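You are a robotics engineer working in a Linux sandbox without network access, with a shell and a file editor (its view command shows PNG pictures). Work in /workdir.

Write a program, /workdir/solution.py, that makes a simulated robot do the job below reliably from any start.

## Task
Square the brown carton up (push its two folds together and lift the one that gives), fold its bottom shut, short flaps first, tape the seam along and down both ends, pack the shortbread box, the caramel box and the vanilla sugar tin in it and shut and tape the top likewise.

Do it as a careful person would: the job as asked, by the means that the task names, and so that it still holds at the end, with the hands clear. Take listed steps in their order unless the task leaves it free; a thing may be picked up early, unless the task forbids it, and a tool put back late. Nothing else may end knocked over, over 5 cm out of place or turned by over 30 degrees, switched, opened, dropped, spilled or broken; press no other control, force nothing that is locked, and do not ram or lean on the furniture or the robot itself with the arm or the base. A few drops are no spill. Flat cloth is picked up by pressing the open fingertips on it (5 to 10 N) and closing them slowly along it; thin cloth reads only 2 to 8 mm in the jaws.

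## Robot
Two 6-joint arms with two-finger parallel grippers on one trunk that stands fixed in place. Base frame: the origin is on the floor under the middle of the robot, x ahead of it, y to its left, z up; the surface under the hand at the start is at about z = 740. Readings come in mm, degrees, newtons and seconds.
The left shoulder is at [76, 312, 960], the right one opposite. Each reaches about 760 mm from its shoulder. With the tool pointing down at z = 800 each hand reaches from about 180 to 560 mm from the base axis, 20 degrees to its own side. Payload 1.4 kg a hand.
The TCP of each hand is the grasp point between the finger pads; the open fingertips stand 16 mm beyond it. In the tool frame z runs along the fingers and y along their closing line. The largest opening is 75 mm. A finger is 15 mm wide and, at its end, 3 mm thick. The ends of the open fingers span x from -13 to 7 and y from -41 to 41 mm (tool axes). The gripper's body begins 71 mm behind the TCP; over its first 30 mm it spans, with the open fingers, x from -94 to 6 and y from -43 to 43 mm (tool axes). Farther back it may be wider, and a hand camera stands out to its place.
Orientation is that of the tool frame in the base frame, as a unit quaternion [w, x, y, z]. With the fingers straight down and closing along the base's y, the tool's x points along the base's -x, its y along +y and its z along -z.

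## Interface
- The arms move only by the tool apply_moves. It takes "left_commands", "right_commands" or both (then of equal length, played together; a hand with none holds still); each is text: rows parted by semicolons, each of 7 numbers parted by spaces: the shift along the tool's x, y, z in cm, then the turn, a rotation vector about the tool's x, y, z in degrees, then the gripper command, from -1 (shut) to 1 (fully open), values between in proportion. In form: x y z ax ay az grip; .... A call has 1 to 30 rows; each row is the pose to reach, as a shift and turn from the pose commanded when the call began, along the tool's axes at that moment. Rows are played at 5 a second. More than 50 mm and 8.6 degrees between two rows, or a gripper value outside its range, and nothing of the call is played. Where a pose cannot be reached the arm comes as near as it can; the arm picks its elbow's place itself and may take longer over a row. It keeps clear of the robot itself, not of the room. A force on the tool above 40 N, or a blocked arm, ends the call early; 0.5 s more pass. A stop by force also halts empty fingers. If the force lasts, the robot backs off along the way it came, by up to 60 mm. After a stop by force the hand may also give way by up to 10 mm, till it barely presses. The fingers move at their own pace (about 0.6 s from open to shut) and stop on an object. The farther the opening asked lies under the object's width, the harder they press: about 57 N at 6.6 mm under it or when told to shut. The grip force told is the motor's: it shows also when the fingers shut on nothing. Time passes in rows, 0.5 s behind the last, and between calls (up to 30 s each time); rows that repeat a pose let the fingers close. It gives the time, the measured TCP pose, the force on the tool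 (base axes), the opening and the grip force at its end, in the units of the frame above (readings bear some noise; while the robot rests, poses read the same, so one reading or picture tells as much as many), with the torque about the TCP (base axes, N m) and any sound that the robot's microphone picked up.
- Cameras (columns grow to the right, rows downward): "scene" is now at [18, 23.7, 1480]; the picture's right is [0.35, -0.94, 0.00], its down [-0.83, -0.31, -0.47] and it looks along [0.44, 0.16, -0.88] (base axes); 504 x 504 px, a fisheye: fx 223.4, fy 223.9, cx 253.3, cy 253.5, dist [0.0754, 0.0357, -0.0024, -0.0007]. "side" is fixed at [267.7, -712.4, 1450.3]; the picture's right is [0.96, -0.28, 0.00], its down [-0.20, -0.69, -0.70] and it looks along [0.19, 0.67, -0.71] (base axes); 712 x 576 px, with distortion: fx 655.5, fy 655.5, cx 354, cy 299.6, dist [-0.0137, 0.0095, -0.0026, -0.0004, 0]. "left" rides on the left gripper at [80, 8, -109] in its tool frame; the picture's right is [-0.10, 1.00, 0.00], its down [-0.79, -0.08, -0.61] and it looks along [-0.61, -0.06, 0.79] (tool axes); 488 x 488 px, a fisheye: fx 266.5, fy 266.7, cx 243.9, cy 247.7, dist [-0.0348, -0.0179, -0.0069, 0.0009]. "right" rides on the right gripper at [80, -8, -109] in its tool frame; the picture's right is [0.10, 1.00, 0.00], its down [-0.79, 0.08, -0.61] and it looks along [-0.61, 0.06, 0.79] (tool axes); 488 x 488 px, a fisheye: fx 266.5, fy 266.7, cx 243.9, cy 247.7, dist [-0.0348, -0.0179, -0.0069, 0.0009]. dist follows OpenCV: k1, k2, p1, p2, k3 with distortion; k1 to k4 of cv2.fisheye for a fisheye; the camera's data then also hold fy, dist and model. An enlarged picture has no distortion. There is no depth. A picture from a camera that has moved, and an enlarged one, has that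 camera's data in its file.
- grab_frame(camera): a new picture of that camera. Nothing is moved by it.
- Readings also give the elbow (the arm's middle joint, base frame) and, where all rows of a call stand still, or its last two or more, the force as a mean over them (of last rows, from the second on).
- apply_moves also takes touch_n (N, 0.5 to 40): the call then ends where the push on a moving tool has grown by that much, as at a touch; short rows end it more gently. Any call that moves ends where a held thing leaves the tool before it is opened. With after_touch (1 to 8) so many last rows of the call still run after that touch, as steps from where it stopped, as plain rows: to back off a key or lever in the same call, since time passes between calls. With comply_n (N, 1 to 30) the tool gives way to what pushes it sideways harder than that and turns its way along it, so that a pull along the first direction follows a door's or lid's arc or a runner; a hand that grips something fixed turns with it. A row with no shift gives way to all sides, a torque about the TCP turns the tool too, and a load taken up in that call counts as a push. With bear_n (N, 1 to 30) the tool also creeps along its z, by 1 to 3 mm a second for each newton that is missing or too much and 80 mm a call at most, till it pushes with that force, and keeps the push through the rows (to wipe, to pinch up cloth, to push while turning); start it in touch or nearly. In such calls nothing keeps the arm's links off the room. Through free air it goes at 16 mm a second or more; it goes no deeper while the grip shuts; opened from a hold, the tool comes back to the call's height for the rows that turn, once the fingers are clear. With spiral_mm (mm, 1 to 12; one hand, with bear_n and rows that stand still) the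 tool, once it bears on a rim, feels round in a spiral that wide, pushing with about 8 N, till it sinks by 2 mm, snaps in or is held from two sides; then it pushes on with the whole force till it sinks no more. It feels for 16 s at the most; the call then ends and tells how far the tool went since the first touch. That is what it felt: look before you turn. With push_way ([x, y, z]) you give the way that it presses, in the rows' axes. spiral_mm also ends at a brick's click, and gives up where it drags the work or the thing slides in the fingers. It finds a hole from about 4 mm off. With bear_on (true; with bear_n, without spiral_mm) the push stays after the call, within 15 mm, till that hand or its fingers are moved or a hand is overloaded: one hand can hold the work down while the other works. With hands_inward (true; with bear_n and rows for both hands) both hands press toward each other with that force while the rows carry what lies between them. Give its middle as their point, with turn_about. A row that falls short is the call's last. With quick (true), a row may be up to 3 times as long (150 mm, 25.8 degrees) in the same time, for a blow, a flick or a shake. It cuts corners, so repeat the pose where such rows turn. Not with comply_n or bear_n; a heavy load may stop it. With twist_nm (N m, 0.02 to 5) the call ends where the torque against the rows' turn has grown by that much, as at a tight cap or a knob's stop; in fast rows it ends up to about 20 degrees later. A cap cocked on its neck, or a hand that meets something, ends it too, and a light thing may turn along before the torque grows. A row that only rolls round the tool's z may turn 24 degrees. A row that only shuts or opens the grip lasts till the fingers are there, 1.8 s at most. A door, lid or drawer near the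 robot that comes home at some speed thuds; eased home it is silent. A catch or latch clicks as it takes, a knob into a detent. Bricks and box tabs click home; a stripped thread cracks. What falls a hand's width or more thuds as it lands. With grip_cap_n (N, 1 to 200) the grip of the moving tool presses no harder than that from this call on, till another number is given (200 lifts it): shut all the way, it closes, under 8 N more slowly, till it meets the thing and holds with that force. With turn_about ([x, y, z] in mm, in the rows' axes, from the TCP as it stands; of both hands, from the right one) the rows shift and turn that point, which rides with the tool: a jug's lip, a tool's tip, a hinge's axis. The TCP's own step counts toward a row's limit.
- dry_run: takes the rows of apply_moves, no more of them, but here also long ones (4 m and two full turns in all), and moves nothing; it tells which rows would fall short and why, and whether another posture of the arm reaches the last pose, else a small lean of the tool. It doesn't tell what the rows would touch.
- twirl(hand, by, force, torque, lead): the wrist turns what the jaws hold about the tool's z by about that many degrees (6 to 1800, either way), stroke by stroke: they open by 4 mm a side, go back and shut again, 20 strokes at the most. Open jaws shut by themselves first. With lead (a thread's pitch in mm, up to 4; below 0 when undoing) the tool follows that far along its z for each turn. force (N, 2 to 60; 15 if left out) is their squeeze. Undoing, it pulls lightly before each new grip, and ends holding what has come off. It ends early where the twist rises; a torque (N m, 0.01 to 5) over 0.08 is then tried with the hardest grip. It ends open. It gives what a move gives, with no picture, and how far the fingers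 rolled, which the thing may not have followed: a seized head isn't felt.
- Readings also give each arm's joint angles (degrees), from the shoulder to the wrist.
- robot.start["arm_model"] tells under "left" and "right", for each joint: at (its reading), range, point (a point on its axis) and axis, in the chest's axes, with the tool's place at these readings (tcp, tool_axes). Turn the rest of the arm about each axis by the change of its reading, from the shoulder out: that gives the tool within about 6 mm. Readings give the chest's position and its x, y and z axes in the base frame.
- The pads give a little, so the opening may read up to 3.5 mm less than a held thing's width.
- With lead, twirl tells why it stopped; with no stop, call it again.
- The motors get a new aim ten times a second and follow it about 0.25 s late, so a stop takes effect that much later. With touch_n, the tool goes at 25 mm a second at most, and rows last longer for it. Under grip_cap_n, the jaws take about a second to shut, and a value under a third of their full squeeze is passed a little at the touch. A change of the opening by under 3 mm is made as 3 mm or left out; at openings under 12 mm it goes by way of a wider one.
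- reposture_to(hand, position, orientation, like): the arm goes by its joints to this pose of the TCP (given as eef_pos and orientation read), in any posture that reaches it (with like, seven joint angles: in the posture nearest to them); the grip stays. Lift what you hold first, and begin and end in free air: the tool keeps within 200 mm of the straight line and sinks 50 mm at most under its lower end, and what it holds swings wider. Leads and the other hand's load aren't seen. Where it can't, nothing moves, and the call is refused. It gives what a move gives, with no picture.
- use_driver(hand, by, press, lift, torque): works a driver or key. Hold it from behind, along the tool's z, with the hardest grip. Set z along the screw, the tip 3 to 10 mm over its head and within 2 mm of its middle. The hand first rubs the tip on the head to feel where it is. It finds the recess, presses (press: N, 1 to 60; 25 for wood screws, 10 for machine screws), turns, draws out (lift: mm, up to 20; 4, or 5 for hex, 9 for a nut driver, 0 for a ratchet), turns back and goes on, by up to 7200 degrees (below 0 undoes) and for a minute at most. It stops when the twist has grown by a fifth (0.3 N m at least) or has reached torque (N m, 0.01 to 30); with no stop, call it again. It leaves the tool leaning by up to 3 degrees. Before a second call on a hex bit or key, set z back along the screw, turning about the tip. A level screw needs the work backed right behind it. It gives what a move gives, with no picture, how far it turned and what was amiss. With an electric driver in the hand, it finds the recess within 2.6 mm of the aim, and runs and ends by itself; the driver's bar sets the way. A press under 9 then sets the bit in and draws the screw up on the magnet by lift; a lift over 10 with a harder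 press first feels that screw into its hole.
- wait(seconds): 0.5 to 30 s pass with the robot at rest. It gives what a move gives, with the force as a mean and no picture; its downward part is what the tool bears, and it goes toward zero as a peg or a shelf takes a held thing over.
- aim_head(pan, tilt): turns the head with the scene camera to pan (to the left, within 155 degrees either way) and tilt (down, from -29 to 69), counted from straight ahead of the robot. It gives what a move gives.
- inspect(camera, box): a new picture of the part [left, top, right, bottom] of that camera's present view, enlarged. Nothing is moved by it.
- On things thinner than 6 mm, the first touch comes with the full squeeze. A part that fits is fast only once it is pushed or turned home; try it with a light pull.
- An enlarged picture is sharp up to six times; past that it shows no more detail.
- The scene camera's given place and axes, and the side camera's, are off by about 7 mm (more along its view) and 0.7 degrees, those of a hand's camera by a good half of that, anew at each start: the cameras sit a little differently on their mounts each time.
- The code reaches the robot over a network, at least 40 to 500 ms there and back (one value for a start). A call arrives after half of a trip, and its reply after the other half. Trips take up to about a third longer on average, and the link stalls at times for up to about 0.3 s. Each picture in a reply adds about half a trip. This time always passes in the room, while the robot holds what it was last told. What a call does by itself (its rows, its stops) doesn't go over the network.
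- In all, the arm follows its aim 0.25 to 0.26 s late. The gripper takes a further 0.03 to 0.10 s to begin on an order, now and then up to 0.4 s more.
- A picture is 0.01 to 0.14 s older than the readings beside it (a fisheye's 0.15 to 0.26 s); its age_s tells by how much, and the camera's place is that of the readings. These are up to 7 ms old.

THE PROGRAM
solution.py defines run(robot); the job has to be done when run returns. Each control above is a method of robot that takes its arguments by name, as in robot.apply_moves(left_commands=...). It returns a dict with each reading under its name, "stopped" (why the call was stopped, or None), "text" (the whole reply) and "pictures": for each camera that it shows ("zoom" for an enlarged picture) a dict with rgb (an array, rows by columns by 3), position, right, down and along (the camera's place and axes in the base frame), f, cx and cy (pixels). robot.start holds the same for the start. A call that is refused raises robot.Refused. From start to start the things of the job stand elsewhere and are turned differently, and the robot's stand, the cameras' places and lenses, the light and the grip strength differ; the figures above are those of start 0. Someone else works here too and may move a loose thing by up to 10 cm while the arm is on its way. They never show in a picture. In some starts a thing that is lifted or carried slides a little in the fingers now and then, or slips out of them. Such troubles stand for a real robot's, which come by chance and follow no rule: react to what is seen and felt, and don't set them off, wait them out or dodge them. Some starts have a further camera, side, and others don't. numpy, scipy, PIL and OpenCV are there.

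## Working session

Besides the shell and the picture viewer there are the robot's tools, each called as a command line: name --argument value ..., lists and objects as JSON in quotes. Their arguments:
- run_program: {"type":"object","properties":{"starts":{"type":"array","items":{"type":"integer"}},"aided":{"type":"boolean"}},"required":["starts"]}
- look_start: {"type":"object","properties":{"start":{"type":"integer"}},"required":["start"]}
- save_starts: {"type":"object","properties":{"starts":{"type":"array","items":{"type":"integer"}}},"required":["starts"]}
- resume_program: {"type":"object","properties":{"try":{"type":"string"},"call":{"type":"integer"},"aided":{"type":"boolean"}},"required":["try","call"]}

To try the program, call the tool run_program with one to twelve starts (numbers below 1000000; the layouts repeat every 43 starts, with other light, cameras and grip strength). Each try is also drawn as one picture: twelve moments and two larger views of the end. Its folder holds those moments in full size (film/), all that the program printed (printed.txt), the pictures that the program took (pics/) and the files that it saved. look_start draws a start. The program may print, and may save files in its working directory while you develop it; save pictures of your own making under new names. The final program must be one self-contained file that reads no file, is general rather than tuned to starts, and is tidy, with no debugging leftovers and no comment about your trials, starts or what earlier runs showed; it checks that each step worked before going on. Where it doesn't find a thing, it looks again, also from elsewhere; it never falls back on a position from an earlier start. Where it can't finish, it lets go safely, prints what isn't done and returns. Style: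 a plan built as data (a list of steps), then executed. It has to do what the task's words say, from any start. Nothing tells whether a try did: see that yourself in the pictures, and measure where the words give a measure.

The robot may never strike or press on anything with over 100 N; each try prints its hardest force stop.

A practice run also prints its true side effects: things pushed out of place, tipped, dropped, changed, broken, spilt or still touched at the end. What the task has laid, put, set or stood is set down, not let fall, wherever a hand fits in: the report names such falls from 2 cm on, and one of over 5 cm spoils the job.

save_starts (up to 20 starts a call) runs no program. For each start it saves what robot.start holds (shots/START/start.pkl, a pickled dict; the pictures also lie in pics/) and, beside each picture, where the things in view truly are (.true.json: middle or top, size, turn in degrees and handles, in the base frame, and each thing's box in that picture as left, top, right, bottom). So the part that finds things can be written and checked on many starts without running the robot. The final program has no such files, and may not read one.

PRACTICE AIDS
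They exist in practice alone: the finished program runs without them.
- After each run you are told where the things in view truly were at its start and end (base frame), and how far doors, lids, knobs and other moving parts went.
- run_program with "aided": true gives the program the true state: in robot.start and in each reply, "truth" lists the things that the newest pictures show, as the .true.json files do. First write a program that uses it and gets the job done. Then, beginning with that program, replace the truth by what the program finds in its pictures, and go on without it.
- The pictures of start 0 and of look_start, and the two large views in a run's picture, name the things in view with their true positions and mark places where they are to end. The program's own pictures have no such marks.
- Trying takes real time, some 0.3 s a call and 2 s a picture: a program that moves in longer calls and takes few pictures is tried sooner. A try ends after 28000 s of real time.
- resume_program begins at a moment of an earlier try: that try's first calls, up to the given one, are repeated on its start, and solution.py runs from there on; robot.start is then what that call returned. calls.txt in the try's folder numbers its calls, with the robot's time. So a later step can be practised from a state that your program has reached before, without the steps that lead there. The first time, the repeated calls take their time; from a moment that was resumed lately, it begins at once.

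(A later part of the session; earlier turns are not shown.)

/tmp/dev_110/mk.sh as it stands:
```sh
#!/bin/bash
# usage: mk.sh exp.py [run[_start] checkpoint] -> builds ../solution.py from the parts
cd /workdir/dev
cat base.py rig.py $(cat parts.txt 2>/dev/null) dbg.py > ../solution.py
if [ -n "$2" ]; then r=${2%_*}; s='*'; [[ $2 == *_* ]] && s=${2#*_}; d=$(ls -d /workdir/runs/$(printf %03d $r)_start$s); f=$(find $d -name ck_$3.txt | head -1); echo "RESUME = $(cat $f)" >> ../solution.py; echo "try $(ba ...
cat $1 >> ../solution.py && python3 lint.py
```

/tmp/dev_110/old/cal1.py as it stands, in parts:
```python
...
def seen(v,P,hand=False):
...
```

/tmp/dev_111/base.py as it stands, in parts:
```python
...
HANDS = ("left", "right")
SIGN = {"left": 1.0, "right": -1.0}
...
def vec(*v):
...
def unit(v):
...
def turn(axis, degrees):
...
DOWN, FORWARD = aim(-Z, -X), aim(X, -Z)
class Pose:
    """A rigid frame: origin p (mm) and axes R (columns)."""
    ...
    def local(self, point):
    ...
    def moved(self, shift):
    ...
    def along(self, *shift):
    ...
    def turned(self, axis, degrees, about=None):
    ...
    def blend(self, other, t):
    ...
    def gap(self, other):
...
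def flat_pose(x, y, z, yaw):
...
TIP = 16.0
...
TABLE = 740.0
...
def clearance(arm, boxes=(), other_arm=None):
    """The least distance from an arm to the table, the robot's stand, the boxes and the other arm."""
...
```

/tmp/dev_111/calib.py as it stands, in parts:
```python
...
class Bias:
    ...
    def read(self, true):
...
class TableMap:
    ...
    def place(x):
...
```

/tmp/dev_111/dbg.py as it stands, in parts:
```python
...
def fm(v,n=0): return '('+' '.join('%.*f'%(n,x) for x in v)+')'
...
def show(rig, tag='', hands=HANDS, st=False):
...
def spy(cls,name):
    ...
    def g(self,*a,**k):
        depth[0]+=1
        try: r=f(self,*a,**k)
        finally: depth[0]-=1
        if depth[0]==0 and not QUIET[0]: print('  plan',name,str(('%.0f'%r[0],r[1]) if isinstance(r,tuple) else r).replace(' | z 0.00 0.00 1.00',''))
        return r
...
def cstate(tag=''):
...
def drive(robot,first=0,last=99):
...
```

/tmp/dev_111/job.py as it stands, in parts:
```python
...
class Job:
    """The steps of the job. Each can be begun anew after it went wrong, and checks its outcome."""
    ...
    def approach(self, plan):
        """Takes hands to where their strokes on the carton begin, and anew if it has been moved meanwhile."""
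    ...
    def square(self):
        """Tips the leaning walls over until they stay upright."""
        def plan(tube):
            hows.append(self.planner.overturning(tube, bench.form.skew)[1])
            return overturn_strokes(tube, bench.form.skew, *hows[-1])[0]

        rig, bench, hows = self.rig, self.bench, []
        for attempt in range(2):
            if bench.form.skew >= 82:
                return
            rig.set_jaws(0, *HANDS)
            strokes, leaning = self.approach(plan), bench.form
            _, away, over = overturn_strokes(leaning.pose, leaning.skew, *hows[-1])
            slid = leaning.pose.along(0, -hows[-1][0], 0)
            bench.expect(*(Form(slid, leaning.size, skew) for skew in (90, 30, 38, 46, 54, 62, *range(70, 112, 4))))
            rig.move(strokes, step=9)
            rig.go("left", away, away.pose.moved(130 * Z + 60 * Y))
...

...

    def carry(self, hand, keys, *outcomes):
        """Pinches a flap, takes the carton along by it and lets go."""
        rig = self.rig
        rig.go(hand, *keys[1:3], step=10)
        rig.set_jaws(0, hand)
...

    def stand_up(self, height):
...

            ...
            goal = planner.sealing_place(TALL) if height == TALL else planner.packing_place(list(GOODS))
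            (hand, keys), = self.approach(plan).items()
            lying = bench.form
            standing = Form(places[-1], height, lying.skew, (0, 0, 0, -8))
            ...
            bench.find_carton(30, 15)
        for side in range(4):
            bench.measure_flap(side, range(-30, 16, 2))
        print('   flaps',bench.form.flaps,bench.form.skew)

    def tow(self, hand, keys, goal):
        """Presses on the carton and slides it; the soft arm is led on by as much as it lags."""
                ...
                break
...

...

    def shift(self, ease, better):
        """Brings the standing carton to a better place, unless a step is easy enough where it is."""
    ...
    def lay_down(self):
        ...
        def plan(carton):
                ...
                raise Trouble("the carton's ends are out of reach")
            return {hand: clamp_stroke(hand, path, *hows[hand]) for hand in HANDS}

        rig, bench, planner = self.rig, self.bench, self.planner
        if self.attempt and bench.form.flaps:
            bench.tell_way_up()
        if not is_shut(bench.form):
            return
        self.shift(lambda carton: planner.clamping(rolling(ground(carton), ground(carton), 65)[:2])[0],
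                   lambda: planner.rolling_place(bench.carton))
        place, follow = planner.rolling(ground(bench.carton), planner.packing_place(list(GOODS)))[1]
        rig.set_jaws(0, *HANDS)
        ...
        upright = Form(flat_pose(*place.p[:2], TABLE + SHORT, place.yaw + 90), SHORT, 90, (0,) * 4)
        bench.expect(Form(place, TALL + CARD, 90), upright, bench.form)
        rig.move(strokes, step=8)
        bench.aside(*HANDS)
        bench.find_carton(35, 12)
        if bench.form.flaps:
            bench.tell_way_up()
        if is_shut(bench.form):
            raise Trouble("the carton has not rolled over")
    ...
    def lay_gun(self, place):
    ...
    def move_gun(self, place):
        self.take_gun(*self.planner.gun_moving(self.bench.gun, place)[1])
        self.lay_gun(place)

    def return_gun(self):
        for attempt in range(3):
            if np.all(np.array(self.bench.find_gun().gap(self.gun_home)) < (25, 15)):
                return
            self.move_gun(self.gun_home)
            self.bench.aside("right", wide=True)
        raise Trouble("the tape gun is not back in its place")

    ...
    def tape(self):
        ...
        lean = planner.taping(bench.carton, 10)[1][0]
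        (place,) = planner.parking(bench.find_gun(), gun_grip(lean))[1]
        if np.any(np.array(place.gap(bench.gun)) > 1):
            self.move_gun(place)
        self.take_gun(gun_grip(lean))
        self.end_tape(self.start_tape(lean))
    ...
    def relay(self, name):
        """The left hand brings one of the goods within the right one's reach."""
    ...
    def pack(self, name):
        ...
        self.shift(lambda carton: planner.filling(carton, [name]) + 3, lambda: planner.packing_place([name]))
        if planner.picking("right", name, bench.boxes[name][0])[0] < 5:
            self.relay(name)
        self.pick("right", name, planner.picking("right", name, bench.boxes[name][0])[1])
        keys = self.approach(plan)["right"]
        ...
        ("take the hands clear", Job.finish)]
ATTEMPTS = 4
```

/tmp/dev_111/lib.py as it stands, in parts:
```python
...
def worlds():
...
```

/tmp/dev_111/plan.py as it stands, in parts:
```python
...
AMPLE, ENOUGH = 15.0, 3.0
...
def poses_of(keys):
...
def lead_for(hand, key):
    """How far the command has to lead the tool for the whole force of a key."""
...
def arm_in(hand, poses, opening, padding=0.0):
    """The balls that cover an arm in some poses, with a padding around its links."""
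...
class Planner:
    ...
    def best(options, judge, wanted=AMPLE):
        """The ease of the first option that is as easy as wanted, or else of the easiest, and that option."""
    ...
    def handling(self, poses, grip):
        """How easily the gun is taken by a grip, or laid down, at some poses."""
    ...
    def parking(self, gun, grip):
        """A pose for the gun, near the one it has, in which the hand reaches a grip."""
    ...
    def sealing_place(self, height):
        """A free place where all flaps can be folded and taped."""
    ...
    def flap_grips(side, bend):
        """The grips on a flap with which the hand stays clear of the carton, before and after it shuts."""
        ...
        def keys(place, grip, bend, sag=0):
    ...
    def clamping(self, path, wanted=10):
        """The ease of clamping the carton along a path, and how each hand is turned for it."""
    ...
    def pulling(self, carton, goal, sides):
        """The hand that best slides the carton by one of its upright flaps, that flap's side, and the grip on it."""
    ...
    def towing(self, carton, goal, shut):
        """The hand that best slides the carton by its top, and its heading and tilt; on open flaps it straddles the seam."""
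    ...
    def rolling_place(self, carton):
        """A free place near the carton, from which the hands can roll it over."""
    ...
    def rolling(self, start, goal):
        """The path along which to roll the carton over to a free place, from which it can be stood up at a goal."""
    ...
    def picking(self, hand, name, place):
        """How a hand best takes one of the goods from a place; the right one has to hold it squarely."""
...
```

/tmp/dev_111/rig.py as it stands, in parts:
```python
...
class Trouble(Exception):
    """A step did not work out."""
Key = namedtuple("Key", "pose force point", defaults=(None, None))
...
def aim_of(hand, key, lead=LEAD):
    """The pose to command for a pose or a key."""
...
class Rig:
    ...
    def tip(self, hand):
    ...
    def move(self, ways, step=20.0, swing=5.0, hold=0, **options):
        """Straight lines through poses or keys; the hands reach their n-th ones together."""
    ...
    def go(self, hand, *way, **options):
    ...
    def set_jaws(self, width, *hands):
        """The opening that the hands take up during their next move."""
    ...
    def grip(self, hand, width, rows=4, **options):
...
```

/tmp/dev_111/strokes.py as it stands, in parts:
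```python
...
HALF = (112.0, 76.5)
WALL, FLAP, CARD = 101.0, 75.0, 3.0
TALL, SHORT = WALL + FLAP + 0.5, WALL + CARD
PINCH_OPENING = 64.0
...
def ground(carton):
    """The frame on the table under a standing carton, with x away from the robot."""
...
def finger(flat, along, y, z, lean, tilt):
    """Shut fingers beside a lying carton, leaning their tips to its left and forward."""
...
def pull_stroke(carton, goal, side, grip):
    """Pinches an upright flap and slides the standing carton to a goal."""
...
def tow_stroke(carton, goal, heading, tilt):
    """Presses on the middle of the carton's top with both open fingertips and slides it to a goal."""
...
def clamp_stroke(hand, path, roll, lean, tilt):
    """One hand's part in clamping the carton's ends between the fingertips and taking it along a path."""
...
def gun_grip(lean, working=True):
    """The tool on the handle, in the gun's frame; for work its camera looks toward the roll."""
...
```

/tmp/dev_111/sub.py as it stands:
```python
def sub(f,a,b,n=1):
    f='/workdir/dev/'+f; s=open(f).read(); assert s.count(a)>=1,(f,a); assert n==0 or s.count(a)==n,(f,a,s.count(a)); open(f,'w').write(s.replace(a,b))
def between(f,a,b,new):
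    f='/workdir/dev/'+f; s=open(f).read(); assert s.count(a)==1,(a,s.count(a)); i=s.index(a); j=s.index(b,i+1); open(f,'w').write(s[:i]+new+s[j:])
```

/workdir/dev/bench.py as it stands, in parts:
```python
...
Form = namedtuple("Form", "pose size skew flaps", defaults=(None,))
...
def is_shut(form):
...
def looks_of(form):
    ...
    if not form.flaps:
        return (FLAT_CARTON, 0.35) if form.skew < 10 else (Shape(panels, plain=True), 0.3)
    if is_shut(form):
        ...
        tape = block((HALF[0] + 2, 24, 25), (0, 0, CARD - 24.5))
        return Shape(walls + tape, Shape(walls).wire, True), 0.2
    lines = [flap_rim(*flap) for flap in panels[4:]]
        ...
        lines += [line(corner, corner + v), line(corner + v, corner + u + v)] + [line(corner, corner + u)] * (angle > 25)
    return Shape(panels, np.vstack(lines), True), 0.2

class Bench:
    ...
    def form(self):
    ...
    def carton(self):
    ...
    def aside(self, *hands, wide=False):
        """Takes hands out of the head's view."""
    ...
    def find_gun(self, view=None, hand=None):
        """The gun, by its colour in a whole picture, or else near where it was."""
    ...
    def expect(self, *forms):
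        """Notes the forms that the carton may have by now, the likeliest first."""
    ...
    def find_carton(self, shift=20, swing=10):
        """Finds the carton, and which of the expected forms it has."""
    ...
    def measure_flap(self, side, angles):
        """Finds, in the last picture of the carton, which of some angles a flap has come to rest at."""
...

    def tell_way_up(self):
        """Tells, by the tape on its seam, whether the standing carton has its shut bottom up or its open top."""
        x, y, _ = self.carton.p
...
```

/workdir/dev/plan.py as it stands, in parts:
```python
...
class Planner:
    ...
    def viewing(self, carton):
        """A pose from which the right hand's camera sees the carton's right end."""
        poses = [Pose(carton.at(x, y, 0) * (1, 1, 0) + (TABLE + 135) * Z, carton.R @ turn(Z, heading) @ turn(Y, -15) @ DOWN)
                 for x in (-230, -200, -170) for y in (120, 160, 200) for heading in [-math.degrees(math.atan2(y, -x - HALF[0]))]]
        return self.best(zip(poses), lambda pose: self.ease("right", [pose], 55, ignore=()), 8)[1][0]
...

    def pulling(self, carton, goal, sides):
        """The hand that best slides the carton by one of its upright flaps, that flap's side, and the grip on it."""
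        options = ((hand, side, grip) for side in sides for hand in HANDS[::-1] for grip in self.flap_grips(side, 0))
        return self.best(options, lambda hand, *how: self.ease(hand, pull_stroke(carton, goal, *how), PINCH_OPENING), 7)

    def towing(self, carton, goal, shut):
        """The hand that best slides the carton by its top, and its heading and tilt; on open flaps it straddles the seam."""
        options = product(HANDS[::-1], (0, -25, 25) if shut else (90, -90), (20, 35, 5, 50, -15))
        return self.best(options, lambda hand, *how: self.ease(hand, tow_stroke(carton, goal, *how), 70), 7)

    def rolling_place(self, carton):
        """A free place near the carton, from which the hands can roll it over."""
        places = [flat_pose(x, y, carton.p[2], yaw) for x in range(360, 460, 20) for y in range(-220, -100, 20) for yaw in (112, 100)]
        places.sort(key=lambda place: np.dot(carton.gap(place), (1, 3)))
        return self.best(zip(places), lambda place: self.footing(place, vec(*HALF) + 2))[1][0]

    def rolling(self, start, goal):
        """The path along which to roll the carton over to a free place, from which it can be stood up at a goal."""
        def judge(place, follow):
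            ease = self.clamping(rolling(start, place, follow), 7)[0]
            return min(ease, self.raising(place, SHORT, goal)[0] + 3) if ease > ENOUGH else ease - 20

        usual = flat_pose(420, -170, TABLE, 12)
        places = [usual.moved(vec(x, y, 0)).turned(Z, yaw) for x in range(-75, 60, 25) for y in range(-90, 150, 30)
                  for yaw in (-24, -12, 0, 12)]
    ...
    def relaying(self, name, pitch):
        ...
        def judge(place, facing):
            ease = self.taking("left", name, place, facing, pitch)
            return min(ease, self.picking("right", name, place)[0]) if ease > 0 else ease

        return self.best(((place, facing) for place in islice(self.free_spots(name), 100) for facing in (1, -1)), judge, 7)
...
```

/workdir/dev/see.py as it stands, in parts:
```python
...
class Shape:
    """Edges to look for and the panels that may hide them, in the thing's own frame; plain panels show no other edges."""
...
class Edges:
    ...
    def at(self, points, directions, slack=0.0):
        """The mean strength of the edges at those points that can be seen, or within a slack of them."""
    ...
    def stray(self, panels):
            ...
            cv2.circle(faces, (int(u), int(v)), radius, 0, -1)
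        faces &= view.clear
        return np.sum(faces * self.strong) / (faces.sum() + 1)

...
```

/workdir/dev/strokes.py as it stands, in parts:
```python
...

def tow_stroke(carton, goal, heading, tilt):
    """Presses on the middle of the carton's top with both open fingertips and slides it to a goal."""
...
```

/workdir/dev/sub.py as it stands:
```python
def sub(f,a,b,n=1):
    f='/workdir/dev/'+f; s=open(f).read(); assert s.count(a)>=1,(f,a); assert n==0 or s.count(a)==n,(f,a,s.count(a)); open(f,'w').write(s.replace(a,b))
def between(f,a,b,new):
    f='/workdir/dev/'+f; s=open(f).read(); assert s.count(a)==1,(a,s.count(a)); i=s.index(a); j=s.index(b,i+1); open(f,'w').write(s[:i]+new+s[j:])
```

View /tmp/a.png

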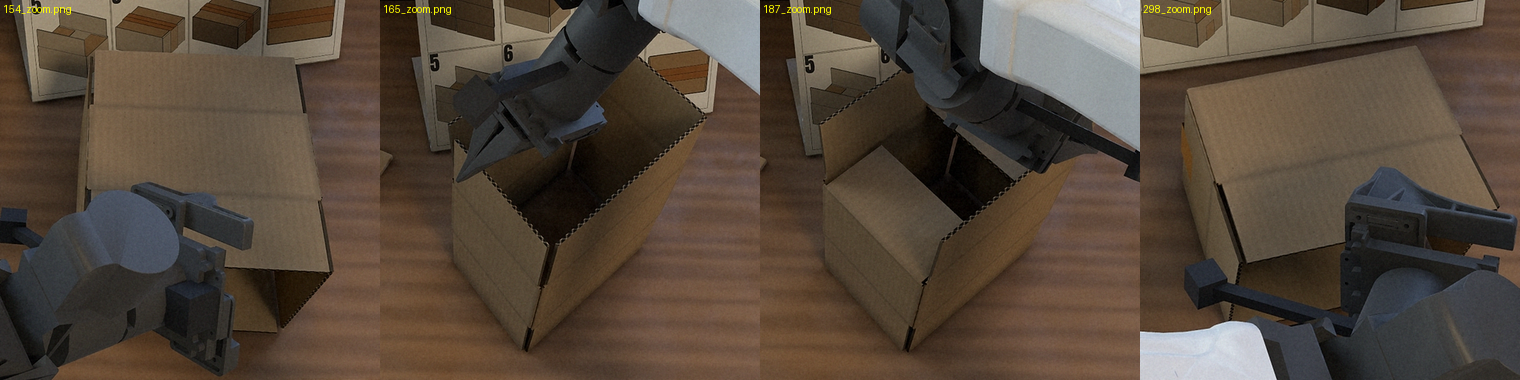

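```bash
cd /workdir/dev; cat > ed.py <<'E'
from sub import *
sub('see.py','''        faces &= view.clear
        return np.sum(faces * self.strong) / (faces.sum() + 1)''','''        seen = faces & cv2.erode(view.clear, np.ones((5 * radius + 1,) * 2, np.uint8))
        return np.sum(seen & self.strong) / max(seen.sum(), 0.4 * faces.sum(), 1)''')
sub('bench.py','(Shape(panels, plain=True), 0.3)','(Shape(panels, plain=True), 0.25)')
sub('bench.py','Shape(walls).wire, True), 0.2','Shape(walls).wire, True), 0.17')
sub('bench.py','np.vstack(lines), True), 0.2','np.vstack(lines), True), 0.17')
s=open('bench.py').read(); i=s.index('\n    def tell_way_up'); open('bench.py','w').write(s[:i])
between('strokes.py','def tow_stroke(','def rolling(','''def tow_stroke(carton, goal, spot, push, heading, tilt):
    """Presses on a spot of the carton's top and takes it along to a goal."""
    way = unit(goal.at(*spot, 0) - carton.at(*spot, 0))
    return [Key(finger(pose.along(*spot, 0).turned(Z, heading - 90), 0, 0, z, 0, tilt), share * push * (0.25 * pull * way - Z))
            for pose, z, share, pull in ((carton, 80, 0, 0), (carton, 35, 0, 0), (carton, 5, 1, 0), (goal, 5, 1, 1))]


''')
between('plan.py','    def towing(','    def rolling_place(','''    def towing(self, carton, goal, shut):
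        """How the carton is best slid by its top: the ease, the hands' opening and their strokes.

        A fingertip near each end also turns it; else one hand presses on its middle, across the seam if that is open.
        """
        def best_stroke(hands, spots, push, headings, opening):
            strokes = ((hand, tow_stroke(carton, goal, spot, push, *how)) for how in product(headings, (25, 40, 10, 55, -10))
                       for spot in spots for hand in hands)
            return self.best(strokes, lambda hand, keys: self.ease(hand, keys, opening), 7)

        if shut:
            (left, one), (right, another) = (best_stroke([hand], [(88 * s, 45), (88 * s, -45)], 6, (-30 - 40 * s, -30, -30 - 80 * s), 0)
                                             for hand, s in SIGN.items())
            if min(left, right) > 0:
                return min(left, right), 0, dict([one, another])
        ease, only = best_stroke(HANDS[::-1], [(0, 0)], 10, (0, -25, 25) if shut else (90, -90), PINCH_OPENING)
        return ease, PINCH_OPENING, dict([only])

''')
sub('plan.py','''        poses = [Pose(carton.at(x, y, 0) * (1, 1, 0) + (TABLE + 135) * Z, carton.R @ turn(Z, heading) @ turn(Y, -15) @ DOWN)
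                 for x in (-230, -200, -170) for y in (120, 160, 200) for heading in [-math.degrees(math.atan2(y, -x - HALF[0]))]]''',
'''        poses = [carton * Pose((x, y, 30), turn(Z, -math.degrees(math.atan2(y, -x - HALF[0]))) @ turn(Y, -15) @ DOWN)
                 for x in (-230, -200, -170) for y in (120, 160, 200)]''')
sub('plan.py','''            return min(ease, self.picking("right", name, place)[0]) if ease > 0 else ease
''','''            return min(ease, max(self.picking("right", name, place)[0], ENOUGH)) if ease > 0 else ease
''')
between('job.py','    def tow(self','    def shift(self','''    def tow(self, strokes, goal):
        """Presses on the carton and slides it; the soft arms are led on by as much as they lag."""
        rig, bench = self.rig, self.bench
        rig.move({hand: keys[1:3] for hand, keys in strokes.items()}, step=7)
        wanted = {hand: goal.at(bench.carton.local(rig.tip(hand))) for hand in strokes}
        bench.expect(*(bench.form._replace(pose=bench.carton.blend(goal, share)) for share in (1, 0.5, 0)))
        rig.move({hand: keys[3:] for hand, keys in strokes.items()}, step=7)
        for attempt in range(3):
            lags = {hand: (wanted[hand] - rig.tip(hand)) * (1, 1, 0) for hand in strokes}
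            print('   tow lag',[fm(l) for l in lags.values()]); show(rig,'tow',list(strokes),True)
            if max(map(np.linalg.norm, lags.values())) < 5:
                break
            rig.move({hand: [rig.sent[hand].moved(np.clip(lag, -12, 12))] for hand, lag in lags.items()}, step=5)
        ends = {hand: Pose(rig.pose(hand).p, keys[3].pose.R) for hand, keys in strokes.items()}
        rig.move({hand: [Key(end, -4 * Z), end.moved(35 * Z), end.moved(75 * Z)] for hand, end in ends.items()}, step=9)

    def slide(self, goal):
        """Slides the standing carton to a goal: by a long flap while one is upright, else by pressing on it."""
        def plan(carton):
            ease, opening, strokes = planner.pulling(carton, goal, upright) if upright else planner.towing(carton, goal, shut)
            if ease < -2:
                raise Trouble("the carton is out of reach")
            rig.set_jaws(opening, *strokes)
            return strokes

        rig, bench, planner = self.rig, self.bench, self.planner
        upright, shut = [side for side in (1, 3) if bench.form.flaps[side] < 20], is_shut(bench.form)
        strokes = self.approach(plan)
        if upright:
            self.carry(strokes, bench.form._replace(pose=goal), bench.form)
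        else:
            self.tow(strokes, goal)
        bench.aside(*strokes)
        bench.find_carton(30, 15)

''')
between('plan.py','    def pulling(','    def towing(','''    def pulling(self, carton, goal, sides):
        """How the carton is best slid by one of its upright flaps: the ease, the hand's opening and its stroke."""
        strokes = ((hand, pull_stroke(carton, goal, side, grip))
                   for side in sides for hand in HANDS[::-1] for grip in self.flap_grips(side, 0))
        ease, only = self.best(strokes, lambda hand, keys: self.ease(hand, keys, PINCH_OPENING), 7)
        return ease, PINCH_OPENING, dict([only])

''')
sub('job.py','''    def carry(self, hand, keys, *outcomes):
        """Pinches a flap, takes the carton along by it and lets go."""
        rig = self.rig
''','''    def carry(self, strokes, *outcomes):
        """Pinches a flap, takes the carton along by it and lets go."""
        rig, ((hand, keys),) = self.rig, strokes.items()
''')
between('job.py','''            (hand, keys), = self.approach(plan).items()
            lying = bench.form''','''        for side in range(4):
            bench.measure_flap(side, range(-30''','''            strokes, lying = self.approach(plan), bench.form
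            standing = Form(places[-1], height, lying.skew, (0, 0, 0, -8))
            self.carry(strokes, standing, lying)
            bench.expect(*(standing._replace(skew=skew) for skew in (range(74, 103, 4) if height == TALL else [90])), lying)
            bench.aside(*strokes)
            bench.find_carton(35, 15)
        if not bench.form.flaps:
            raise Trouble("the carton has not stood up")
''')
between('job.py','''        if self.attempt and bench.form.flaps:
            bench.tell_way_up()''','''        place, follow = planner.rolling(''','''        if not is_shut(bench.form):
            return
        self.shift(ease_at, lambda: planner.rolling_place(bench.carton))
''')
sub('job.py','''            return {hand: clamp_stroke(hand, path, *hows[hand]) for hand in HANDS}
''','''            return {hand: clamp_stroke(hand, path, *hows[hand]) for hand in HANDS}

        def ease_at(carton):
            return min(planner.clamping(rolling(ground(carton), ground(carton), 65)[:2])[0], max(0, 127 - carton.yaw))
''')
sub('job.py','''        bench.expect(Form(place, TALL + CARD, 90), upright, bench.form)
''','''        unrolled = bench.form._replace(pose=bench.carton.blend(upright.pose.moved((TALL - SHORT) * Z), 0.5))
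        bench.expect(Form(place, TALL + CARD, 90), upright, unrolled)
''')
sub('job.py','''        bench.find_carton(35, 12)
        if bench.form.flaps:
            bench.tell_way_up()
''','''        bench.find_carton(50, 18)
''')
sub('job.py','''        (place,) = planner.parking(bench.find_gun(), gun_grip(lean))[1]
        if np.any(np.array(place.gap(bench.gun)) > 1):
            self.move_gun(place)
''','''        for enough in (10, ENOUGH):
            if planner.handling([bench.find_gun()], gun_grip(lean)) >= enough:
                break
            self.move_gun(*planner.parking(bench.gun, gun_grip(lean))[1])
''')
sub('job.py','''        self.lay_gun(place)

''','''        self.lay_gun(place)
        self.bench.aside("right", wide=True)

''')
sub('job.py','''            self.move_gun(self.gun_home)
            self.bench.aside("right", wide=True)
''','''            self.move_gun(self.gun_home)
''')
sub('job.py','''            if np.all(np.array(self.bench.find_gun().gap(self.gun_home)) < (25, 15)):''','''            if self.gun_home is None or np.all(np.array(self.bench.find_gun().gap(self.gun_home)) < (25, 15)):''')
sub('job.py','''        if planner.picking("right", name, bench.boxes[name][0])[0] < 5:
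            self.relay(name)
''','''        for attempt in range(2):
            if planner.picking("right", name, bench.boxes[name][0])[0] < 5:
                self.relay(name)
''')
sub('job.py','ATTEMPTS = 4','ATTEMPTS = 5')
sub('dbg.py','''print('  plan',name,str(('%.0f'%r[0],r[1]) if isinstance(r,tuple) else r)''','''print('  plan',name,str(('%.0f'%r[0],r[1],*[list(x) for x in r[2:]]) if isinstance(r,tuple) else r)''')
E
python3 ed.py; cat > t.py <<'E'
from lib import *
for s,w in worlds().items():
    P=planner(w)
    for start in (P.sealing_place(TALL),flat_pose(494,-124,TABLE+TALL,152),flat_pose(440,-120,TABLE+TALL,140))[:3 if s in(0,14,4) else 1]:
        P.bench.boxes['carton']=(start.along(0,0,-TALL/2),vec(114,78,TALL/2))
        goal=P.rolling_place(start); t=time.time(); e,o,S=P.towing(start,goal,True)
        apart=''
        if len(S)>1:
            apart=[round(float(clearance(arm_in('left',[aim_of('left',a)],0),(),arm_in('right',[aim_of('right',b)],0)).min())) for a,b in zip(S['left'],S['right'])]
            apart=[round(float((cdist(*[arm_in(h,[aim_of(h,S[h][k])],0)[0][0] for h in HANDS])-np.add.outer(*[arm_in(h,[S[h][k].pose],0)[1] for h in HANDS])).min())) for k in range(4)]
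        P.bench.boxes['carton']=(goal.along(0,0,-TALL/2),vec(114,78,TALL/2))
        print(s,start.p[:2].round(),round(start.yaw),'->',goal.p[:2].round(),round(goal.yaw),'ease %.0f'%e,o,{h:(start.local(k[2].pose.at(0,0,TIP))[:2].round(),(k[2].pose.R[:,2]).round(1),round(lead_for(h,k[2]))) for h,k in S.items()},apart,'clamp',P.clamping(rolling(ground(goal),ground(goal),65)[:2]))
E
python3 t.py 2>&1 | sed 's/array//g' | cut -c1-260
```

```text
0 [ 450. -150.] 130 -> [ 440. -160.] 112 ease 15 0 {'left': (([88., 45.]), ([ 0.6, -0.3, -0.8]), 42), 'right': (([-88.,  45.]), ([ 0.3,  0.3, -0.9]), 24)} [92, 98, 111, 116] clamp (15.0, {'right': (0, 45, 60), 'left': (0, 45, 30)})
0 [ 494. -124.] 152 -> [ 440. -120.] 112 ease 15 0 {'left': (([88., 45.]), ([ 0.6, -0.1, -0.8]), 38), 'right': (([-88.,  45.]), ([ 0.3,  0.8, -0.6]), 35)} [72, 80, 93, 130] clamp (15.0, {'right': (0, 45, 45), 'left': (0, 45, 30)})
0 [ 440. -120.] 140 -> [ 440. -120.] 112 ease 10 0 {'left': (([88., 45.]), ([ 0.4, -0.1, -0.9]), 28), 'right': (([-88.,  45.]), ([ 0.2,  0.4, -0.9]), 24)} [47, 54, 65, 84] clamp (15.0, {'right': (0, 45, 45), 'left': (0, 45, 30)})
1 [ 450. -150.] 130 -> [ 440. -160.] 112 ease 15 0 {'left': (([88., 45.]), ([ 0.6, -0.3, -0.8]), 42), 'right': (([-88.,  45.]), ([ 0.3,  0.3, -0.9]), 24)} [92, 98, 111, 116] clamp (np.float64(10.314223596830743), {'right': (-30, 45, 45), 'left': (0, 45, 30)})
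2 [ 450. -170.] 130 -> [ 440. -180.] 112 ease 15 0 {'left': (([88., 45.]), ([ 0.6, -0.3, -0.8]), 42), 'right': (([-88.,  45.]), ([ 0.3,  0.3, -0.9]), 23)} [85, 93, 108, 116] clamp (np.float64(11.150515460219367), {'right': (30, 45, 60), 'left': (0, 45, 30)})
4 [ 450. -150.] 130 -> [ 440. -160.] 112 ease 15 0 {'left': (([88., 45.]), ([ 0.6, -0.3, -0.8]), 42), 'right': (([-88.,  45.]), ([ 0.3,  0.3, -0.9]), 24)} [92, 98, 111, 116] clamp (15.0, {'right': (0, 45, 60), 'left': (0, 45, 30)})
4 [ 494. -124.] 152 -> [ 440. -120.] 112 ease 15 0 {'left': (([88., 45.]), ([ 0.6, -0.1, -0.8]), 38), 'right': (([-88.,  45.]), ([ 0.3,  0.8, -0.6]), 35)} [72, 80, 93, 130] clamp (15.0, {'right': (0, 45, 45), 'left': (0, 45, 30)})
4 [ 440. -120.] 140 -> [ 440. -120.] 112 ease 10 0 {'left': (([88., 45.]), ([ 0.4, -0.1, -0.9]), 28), 'right': (([-88.,  45.]), ([ 0.2,  0.4, -0.9]), 24)} [47, 54, 65, 84] clamp (15.0, {'right': (0, 45, 45), 'left': (0, 45, 30)})
5 [ 450. -150.] 130 -> [ 440. -160.] 112 ease 15 0 {'left': (([88., 45.]), ([ 0.6, -0.3, -0.8]), 42), 'right': (([-88.,  45.]), ([ 0.3,  0.3, -0.9]), 24)} [92, 98, 111, 116] clamp (np.float64(10.314223596830743), {'right': (-30, 45, 45), 'left': (0, 45, 30)})
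6 [ 450. -150.] 130 -> [ 440. -160.] 112 ease 15 0 {'left': (([88., 45.]), ([ 0.6, -0.3, -0.8]), 42), 'right': (([-88.,  45.]), ([ 0.3,  0.3, -0.9]), 24)} [92, 98, 111, 116] clamp (15.0, {'right': (0, 45, 60), 'left': (0, 45, 30)})
7 [ 450. -150.] 130 -> [ 440. -160.] 112 ease 15 0 {'left': (([88., 45.]), ([ 0.6, -0.3, -0.8]), 42), 'right': (([-88.,  45.]), ([ 0.3,  0.3, -0.9]), 24)} [92, 98, 111, 116] clamp (np.float64(10.314223596830743), {'right': (-30, 45, 45), 'left': (0, 45, 30)})
9 [ 360. -230.] 130 -> [ 360. -220.] 112 ease 15 0 {'left': (([88., 45.]), ([ 0.6, -0.3, -0.8]), 40), 'right': (([-88.,  45.]), ([ 0.3,  0.3, -0.9]), 18)} [59, 72, 77, 114] clamp (15.0, {'right': (30, 35, 45), 'left': (0, 45, 0)})
13 [ 450. -150.] 130 -> [ 440. -160.] 112 ease 15 0 {'left': (([88., 45.]), ([ 0.6, -0.3, -0.8]), 42), 'right': (([-88.,  45.]), ([ 0.3,  0.3, -0.9]), 24)} [92, 98, 111, 116] clamp (15.0, {'right': (0, 45, 60), 'left': (0, 45, 30)})
14 [ 450. -150.] 130 -> [ 440. -140.] 112 ease 15 0 {'left': (([88., 45.]), ([ 0.6, -0.3, -0.8]), 42), 'right': (([-88.,  45.]), ([ 0.3,  0.3, -0.9]), 24)} [92, 98, 111, 115] clamp (np.float64(11.728177095427782), {'right': (0, 45, 45), 'left': (0, 45, 30)})
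14 [ 494. -124.] 152 -> [ 440. -120.] 112 ease 15 0 {'left': (([88., 45.]), ([ 0.6, -0.1, -0.8]), 38), 'right': (([-88.,  45.]), ([ 0.3,  0.8, -0.6]), 35)} [72, 80, 93, 130] clamp (15.0, {'right': (0, 45, 45), 'left': (0, 45, 30)})
14 [ 440. -120.] 140 -> [ 440. -120.] 112 ease 10 0 {'left': (([88., 45.]), ([ 0.4, -0.1, -0.9]), 28), 'right': (([-88.,  45.]), ([ 0.2,  0.4, -0.9]), 24)} [47, 54, 65, 84] clamp (15.0, {'right': (0, 45, 45), 'left': (0, 45, 30)})
16 [ 450. -150.] 130 -> [ 440. -160.] 112 ease 15 0 {'left': (([88., 45.]), ([ 0.6, -0.3, -0.8]), 42), 'right': (([-88.,  45.]), ([ 0.3,  0.3, -0.9]), 24)} [92, 98, 111, 116] clamp (15.0, {'right': (0, 45, 60), 'left': (0, 45, 30)})
```

```bash
cd /workdir/dev; cat > ed.py <<'E'
from sub import *
between('plan.py','    def towing(','    def rolling_place(','''    def towing(self, carton, goal, shut):
        """How the carton is best slid by its top: the ease, the hands' opening and their strokes.

        Fingertips near opposite corners also turn it; else one hand presses on its middle, across the seam if that is open.
        """
        def best_stroke(hands, spot, push, headings, opening):
            strokes = ((hand, tow_stroke(carton, goal, spot, push, *how))
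                       for how in product(headings, (25, 40, 10, 55, -10)) for hand in hands)
            return self.best(strokes, lambda hand, keys: self.ease(hand, keys, opening), 7)

        for y in (-40, 40) if shut else ():
            (left, one), (right, another) = (best_stroke([hand], (88 * s, y * s), 6, (-30 - 40 * s, -30, -30 - 80 * s), 0)
                                             for hand, s in SIGN.items())
            if min(left, right) > ENOUGH:
                return min(left, right), 0, dict([one, another])
        ease, only = best_stroke(HANDS[::-1], (0, 0), 10, (0, -25, 25) if shut else (90, -90), PINCH_OPENING)
        return ease, PINCH_OPENING, dict([only])

''')
E
python3 ed.py; python3 t.py 2>&1 | sed 's/array//g' | cut -c1-190 | sed -n '1,3p;5p;12p'
cat > e.py <<'E'
def carry(self, strokes, *outcomes):
    rig, ((hand, keys),) = self.rig, strokes.items()
    rig.go(hand, *keys[1:3], step=10)
    rig.set_jaws(0, hand)
    rig.go(hand, keys[3], step=7, hold=3)
    self.bench.expect(*outcomes)
    for k in keys[3:-1]:
        rig.go(hand, k, step=12); side(rig,vec(420,-190,860),520); print('want',fm(poses_of([k])[0].p),fm(rig.pose(hand).gap(poses_of([k])[0])),end=' '); show(rig,'',[hand],True); cstate()
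    rig.grip(hand, 30)
    rig.go(hand, keys[-1], step=12); side(rig,vec(420,-190,860),520); cstate()
Job.carry=carry
def run(robot):
    global ATTEMPTS
    ATTEMPTS=1; Job.recover=lambda s:None
    drive(robot,4,5)
E
./mk.sh e.py 111_9 4
```

```text
0 [ 450. -150.] 130 -> [ 440. -160.] 112 ease 15 0 {'left': (([ 88., -40.]), ([ 0.6, -0.3, -0.8]), 43), 'right': (([-88.,  40.]), ([ 0.3,  0.3, -0.9]), 24)} [106, 106, 119, 118] clamp (15.0,
0 [ 494. -124.] 152 -> [ 440. -120.] 112 ease 15 0 {'left': (([ 88., -40.]), ([ 0.6, -0.1, -0.8]), 39), 'right': (([-88.,  40.]), ([ 0.3,  0.8, -0.6]), 35)} [143, 143, 151, 161] clamp (15.0,
0 [ 440. -120.] 140 -> [ 440. -120.] 112 ease 15 0 {'left': (([ 88., -40.]), ([ 0.4, -0.1, -0.9]), 29), 'right': (([-88.,  40.]), ([ 0.2,  0.4, -0.9]), 24)} [83, 83, 85, 93] clamp (15.0, {'r
2 [ 450. -170.] 130 -> [ 440. -180.] 112 ease 15 0 {'left': (([ 88., -40.]), ([ 0.6, -0.3, -0.8]), 44), 'right': (([-88.,  40.]), ([ 0.3,  0.3, -0.9]), 24)} [106, 106, 119, 118] clamp (np.fl
9 [ 360. -230.] 130 -> [ 360. -220.] 112 ease 15 0 {'left': (([ 88., -40.]), ([ 0.6, -0.3, -0.8]), 41), 'right': (([-88.,  40.]), ([ 0.3,  0.3, -0.9]), 18)} [106, 106, 118, 120] clamp (15.0,
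try 111_start9 call 133
built
```

resume_program --try "111_start9" --call 133 --aided true

```text
start 9: the program ran to its end; ended at 341 s after 29 calls; force stops 0; side effects: none; picture: runs/112_start9/film.png
truly, at the start (base frame, mm): brown carton middle [302.0, -102.0, 742.0], turned -77.0 degrees; shortbread box middle [515.0, 267.0, 769.0], turned 124.0 degrees; brown carton inside top [259.0, -112.0, 818.0], turned -77.0 degrees; caramel box middle [429.0, 205.0, 766.0], turned 128.0 degrees; vanilla sugar tin middle [337.0, 152.0, 768.0], turned 133.0 degrees; brown carton left wall middle [294.0, -68.0, 748.0], turned to 2.0 degrees (shut 90.0, open 0.0); brown carton left top flap middle [377.0, -48.0, 748.0], turned to 0.0 degrees (shut 90.0, open 0.0); brown carton front top flap middle [389.0, -81.0, 742.0], turned to 0.0 degrees (shut 90.0, open 0.0); sweets board middle [429.0, 205.0, 744.0], turned 128.0 degrees; brown carton left bottom flap middle [212.0, -87.0, 748.0], turned to 0.0 degrees (shut 90.0, open 0.0); brown carton front bottom flap middle [216.0, -122.0, 742.0], turned to 0.0 degrees (shut 90.0, open 0.0); brown carton back wall middle [337.0, -248.0, 751.0], turned to 178.0 degrees (shut 90.0, open 0.0); brown carton back top flap middle [423.0, -227.0, 751.0], turned to 0.0 degrees (shut 90.0, open 0.0); brown carton back bottom flap middle [250.0, -268.0, 751.0], turned to 0.0 degrees (shut 90.0, open 0.0); brown carton right wall middle [345.0, -282.0, 744.0], turned to 2.0 degrees (shut 90.0, open 0.0); brown carton right top flap middle [427.0, -262.0, 744.0], turned to -0.0 degrees (shut 90.0, open 0.0)
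truly, at the end (base frame, mm): brown carton middle [367.0, -168.0, 856.0], turned -100.0 degrees; shortbread box middle [515.0, 267.0, 769.0], turned 124.0 degrees; brown carton inside top [419.0, -178.0, 927.0], turned -100.0 degrees; caramel box middle [429.0, 205.0, 766.0], turned 128.0 degrees; vanilla sugar tin middle [337.0, 152.0, 768.0], turned 133.0 degrees; brown carton right bottom flap middle [375.0, -307.0, 962.0], turned to -1.5 degrees (shut 90.0, open 0.0); red tape gun middle [414.0, -553.0, 778.0], turned -7.0 degrees; tape board middle [425.0, -557.0, 744.0], turned -102.0 degrees; brown carton right wall middle [409.0, -312.0, 884.0], turned to 72.2 degrees (shut 90.0, open 0.0); brown carton right top flap middle [441.0, -318.0, 806.0], turned to 0.0 degrees (shut 90.0, open 0.0); brown carton back bottom flap middle [470.0, -233.0, 998.0], turned to -19.7 degrees (shut 90.0, open 0.0); brown carton front bottom flap middle [333.0, -162.0, 938.0], turned to 0.1 degrees (shut 90.0, open 0.0); brown carton back wall middle [491.0, -237.0, 913.0], turned to 107.8 degrees (shut 90.0, open 0.0)
truly, parts that move: brown carton left wall turns from 90 (shut) to 0 (open) degrees: 2 at the start, 2 to 133.4 on the way, 72.5 at the end; brown carton left top flap turns from 90 (shut) to 0 (open) degrees: 0 at the start, -0.1 to 1.4 on the way, -0.1 at the end; brown carton front top flap turns from 90 (shut) to 0 (open) degrees: 0 at the start, 0 to 9.2 on the way, 2.7 at the end; brown carton left bottom flap turns from 90 (shut) to 0 (open) degrees: 0 at the start, 0 to 0 on the way, 0 at the end; brown carton front bottom flap turns from 90 (shut) to 0 (open) degrees: 0 at the start, 0 to 0.1 on the way, 0.1 at the end; brown carton back wall turns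 from 90 (shut) to 0 (open) degrees: 178 at the start, 46.6 to 178 on the way, 107.8 at the end; brown carton back top flap turns from 90 (shut) to 0 (open) degrees: 0 at the start, 0 to 1 on the way, 1 at the end; brown carton back bottom flap turns from 90 (shut) to 0 (open) degrees: 0 at the start, -40.9 to 0 on the way, -19.7 at the end
== 4 stand it bottom up [0] call 133 t 283 cpu 0
  plan sealing_place [360.0 -230.0 916.5 | x -0.64 0.77 0.00]
  plan raising ('4', ([365.0 -210.0 916.5 | x 0.17 0.98 0.00], 'right', (1, 40, -40.0), 50, 0))
  see carton (379 -158 4) sc 0.50 sk90 lying err (-1.2 2.1 -0.2)
want (297 -203 934) (13 6)         R(311 -191 937) F(0 -1 1) o2.9 <> c(395 -157 744) y-85 t2 bb=-41 ft=2 lw=88 
   <> mid(399 -158 821) head 95 roll 0 ang 3 lw 88
want (393 -196 1003) (5 2)         R(399 -184 998) F(-1 -0 0) o2.6 <> c(407 -155 793) y-85 t27 bb=-25 ft=6 lw=88 
   <> mid(442 -154 861) head 95 roll 0 ang 27 lw 88
want (372 -211 1044) (7 1)         R(378 -201 1026) F(-1 1 -2) o2.6 <> c(343 -166 827) y-93 t42 bb=-20 lw=85 
   <> mid(394 -174 884) head 87 roll -1 ang 42 lw 85
want (394 -256 1023) (13 5)         R(405 -245 1021) F(-1 1 2) o2.6 <> c(339 -165 835) y-99 t52 bb=-32 ft=8 lw=72 
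   <> mid(392 -196 880) head 81 roll 0 ang 52 lw 72
want (394 -256 997) (38 10)         R(415 -244 1019) F(1 -3 12) o2.6 <> c(345 -165 839) y-99 t56 bb=-25 ft=8 lw=73 
   <> mid(402 -196 880) head 80 roll 0 ang 56 lw 73
want (433 -263 968) (57 11)         R(451 -252 1012) F(-0 -3 20) o2.6 <> c(364 -167 850) y-101 t64 bb=-17 ft=9 lw=74 
   <> mid(425 -202 882) head 78 roll 1 ang 65 lw 74
   <> mid(420 -192 886) head 74 roll 0 ang 59 lw 72
TROUBLE the carton was not found @ ['stand_up', 'find_carton', '_f', 'find']
 <> c(367 -168 856) y-100 t67 bb=-20 ft=3 lw=72 
GAVE UP
```

```bash
cd /workdir/dev; Z=1 ./sheet.py 112_9 ":" 4 400 >/dev/null; ls /workdir/runs/112_start9/pics | grep png | tr '\n' ' '; Z=1 ./sheet.py 112_9 "1:9" 4 420
```

```text
165_zoom.png 168_zoom.png 172_side.png 173_zoom.png 175_zoom.png 177_zoom.png 179_zoom.png 181_zoom.png 184_zoom.png 187_zoom.png 189_zoom.png 193_zoom.png 196_right.png /workdir/runs/112_start9 8 (1680, 840)
```

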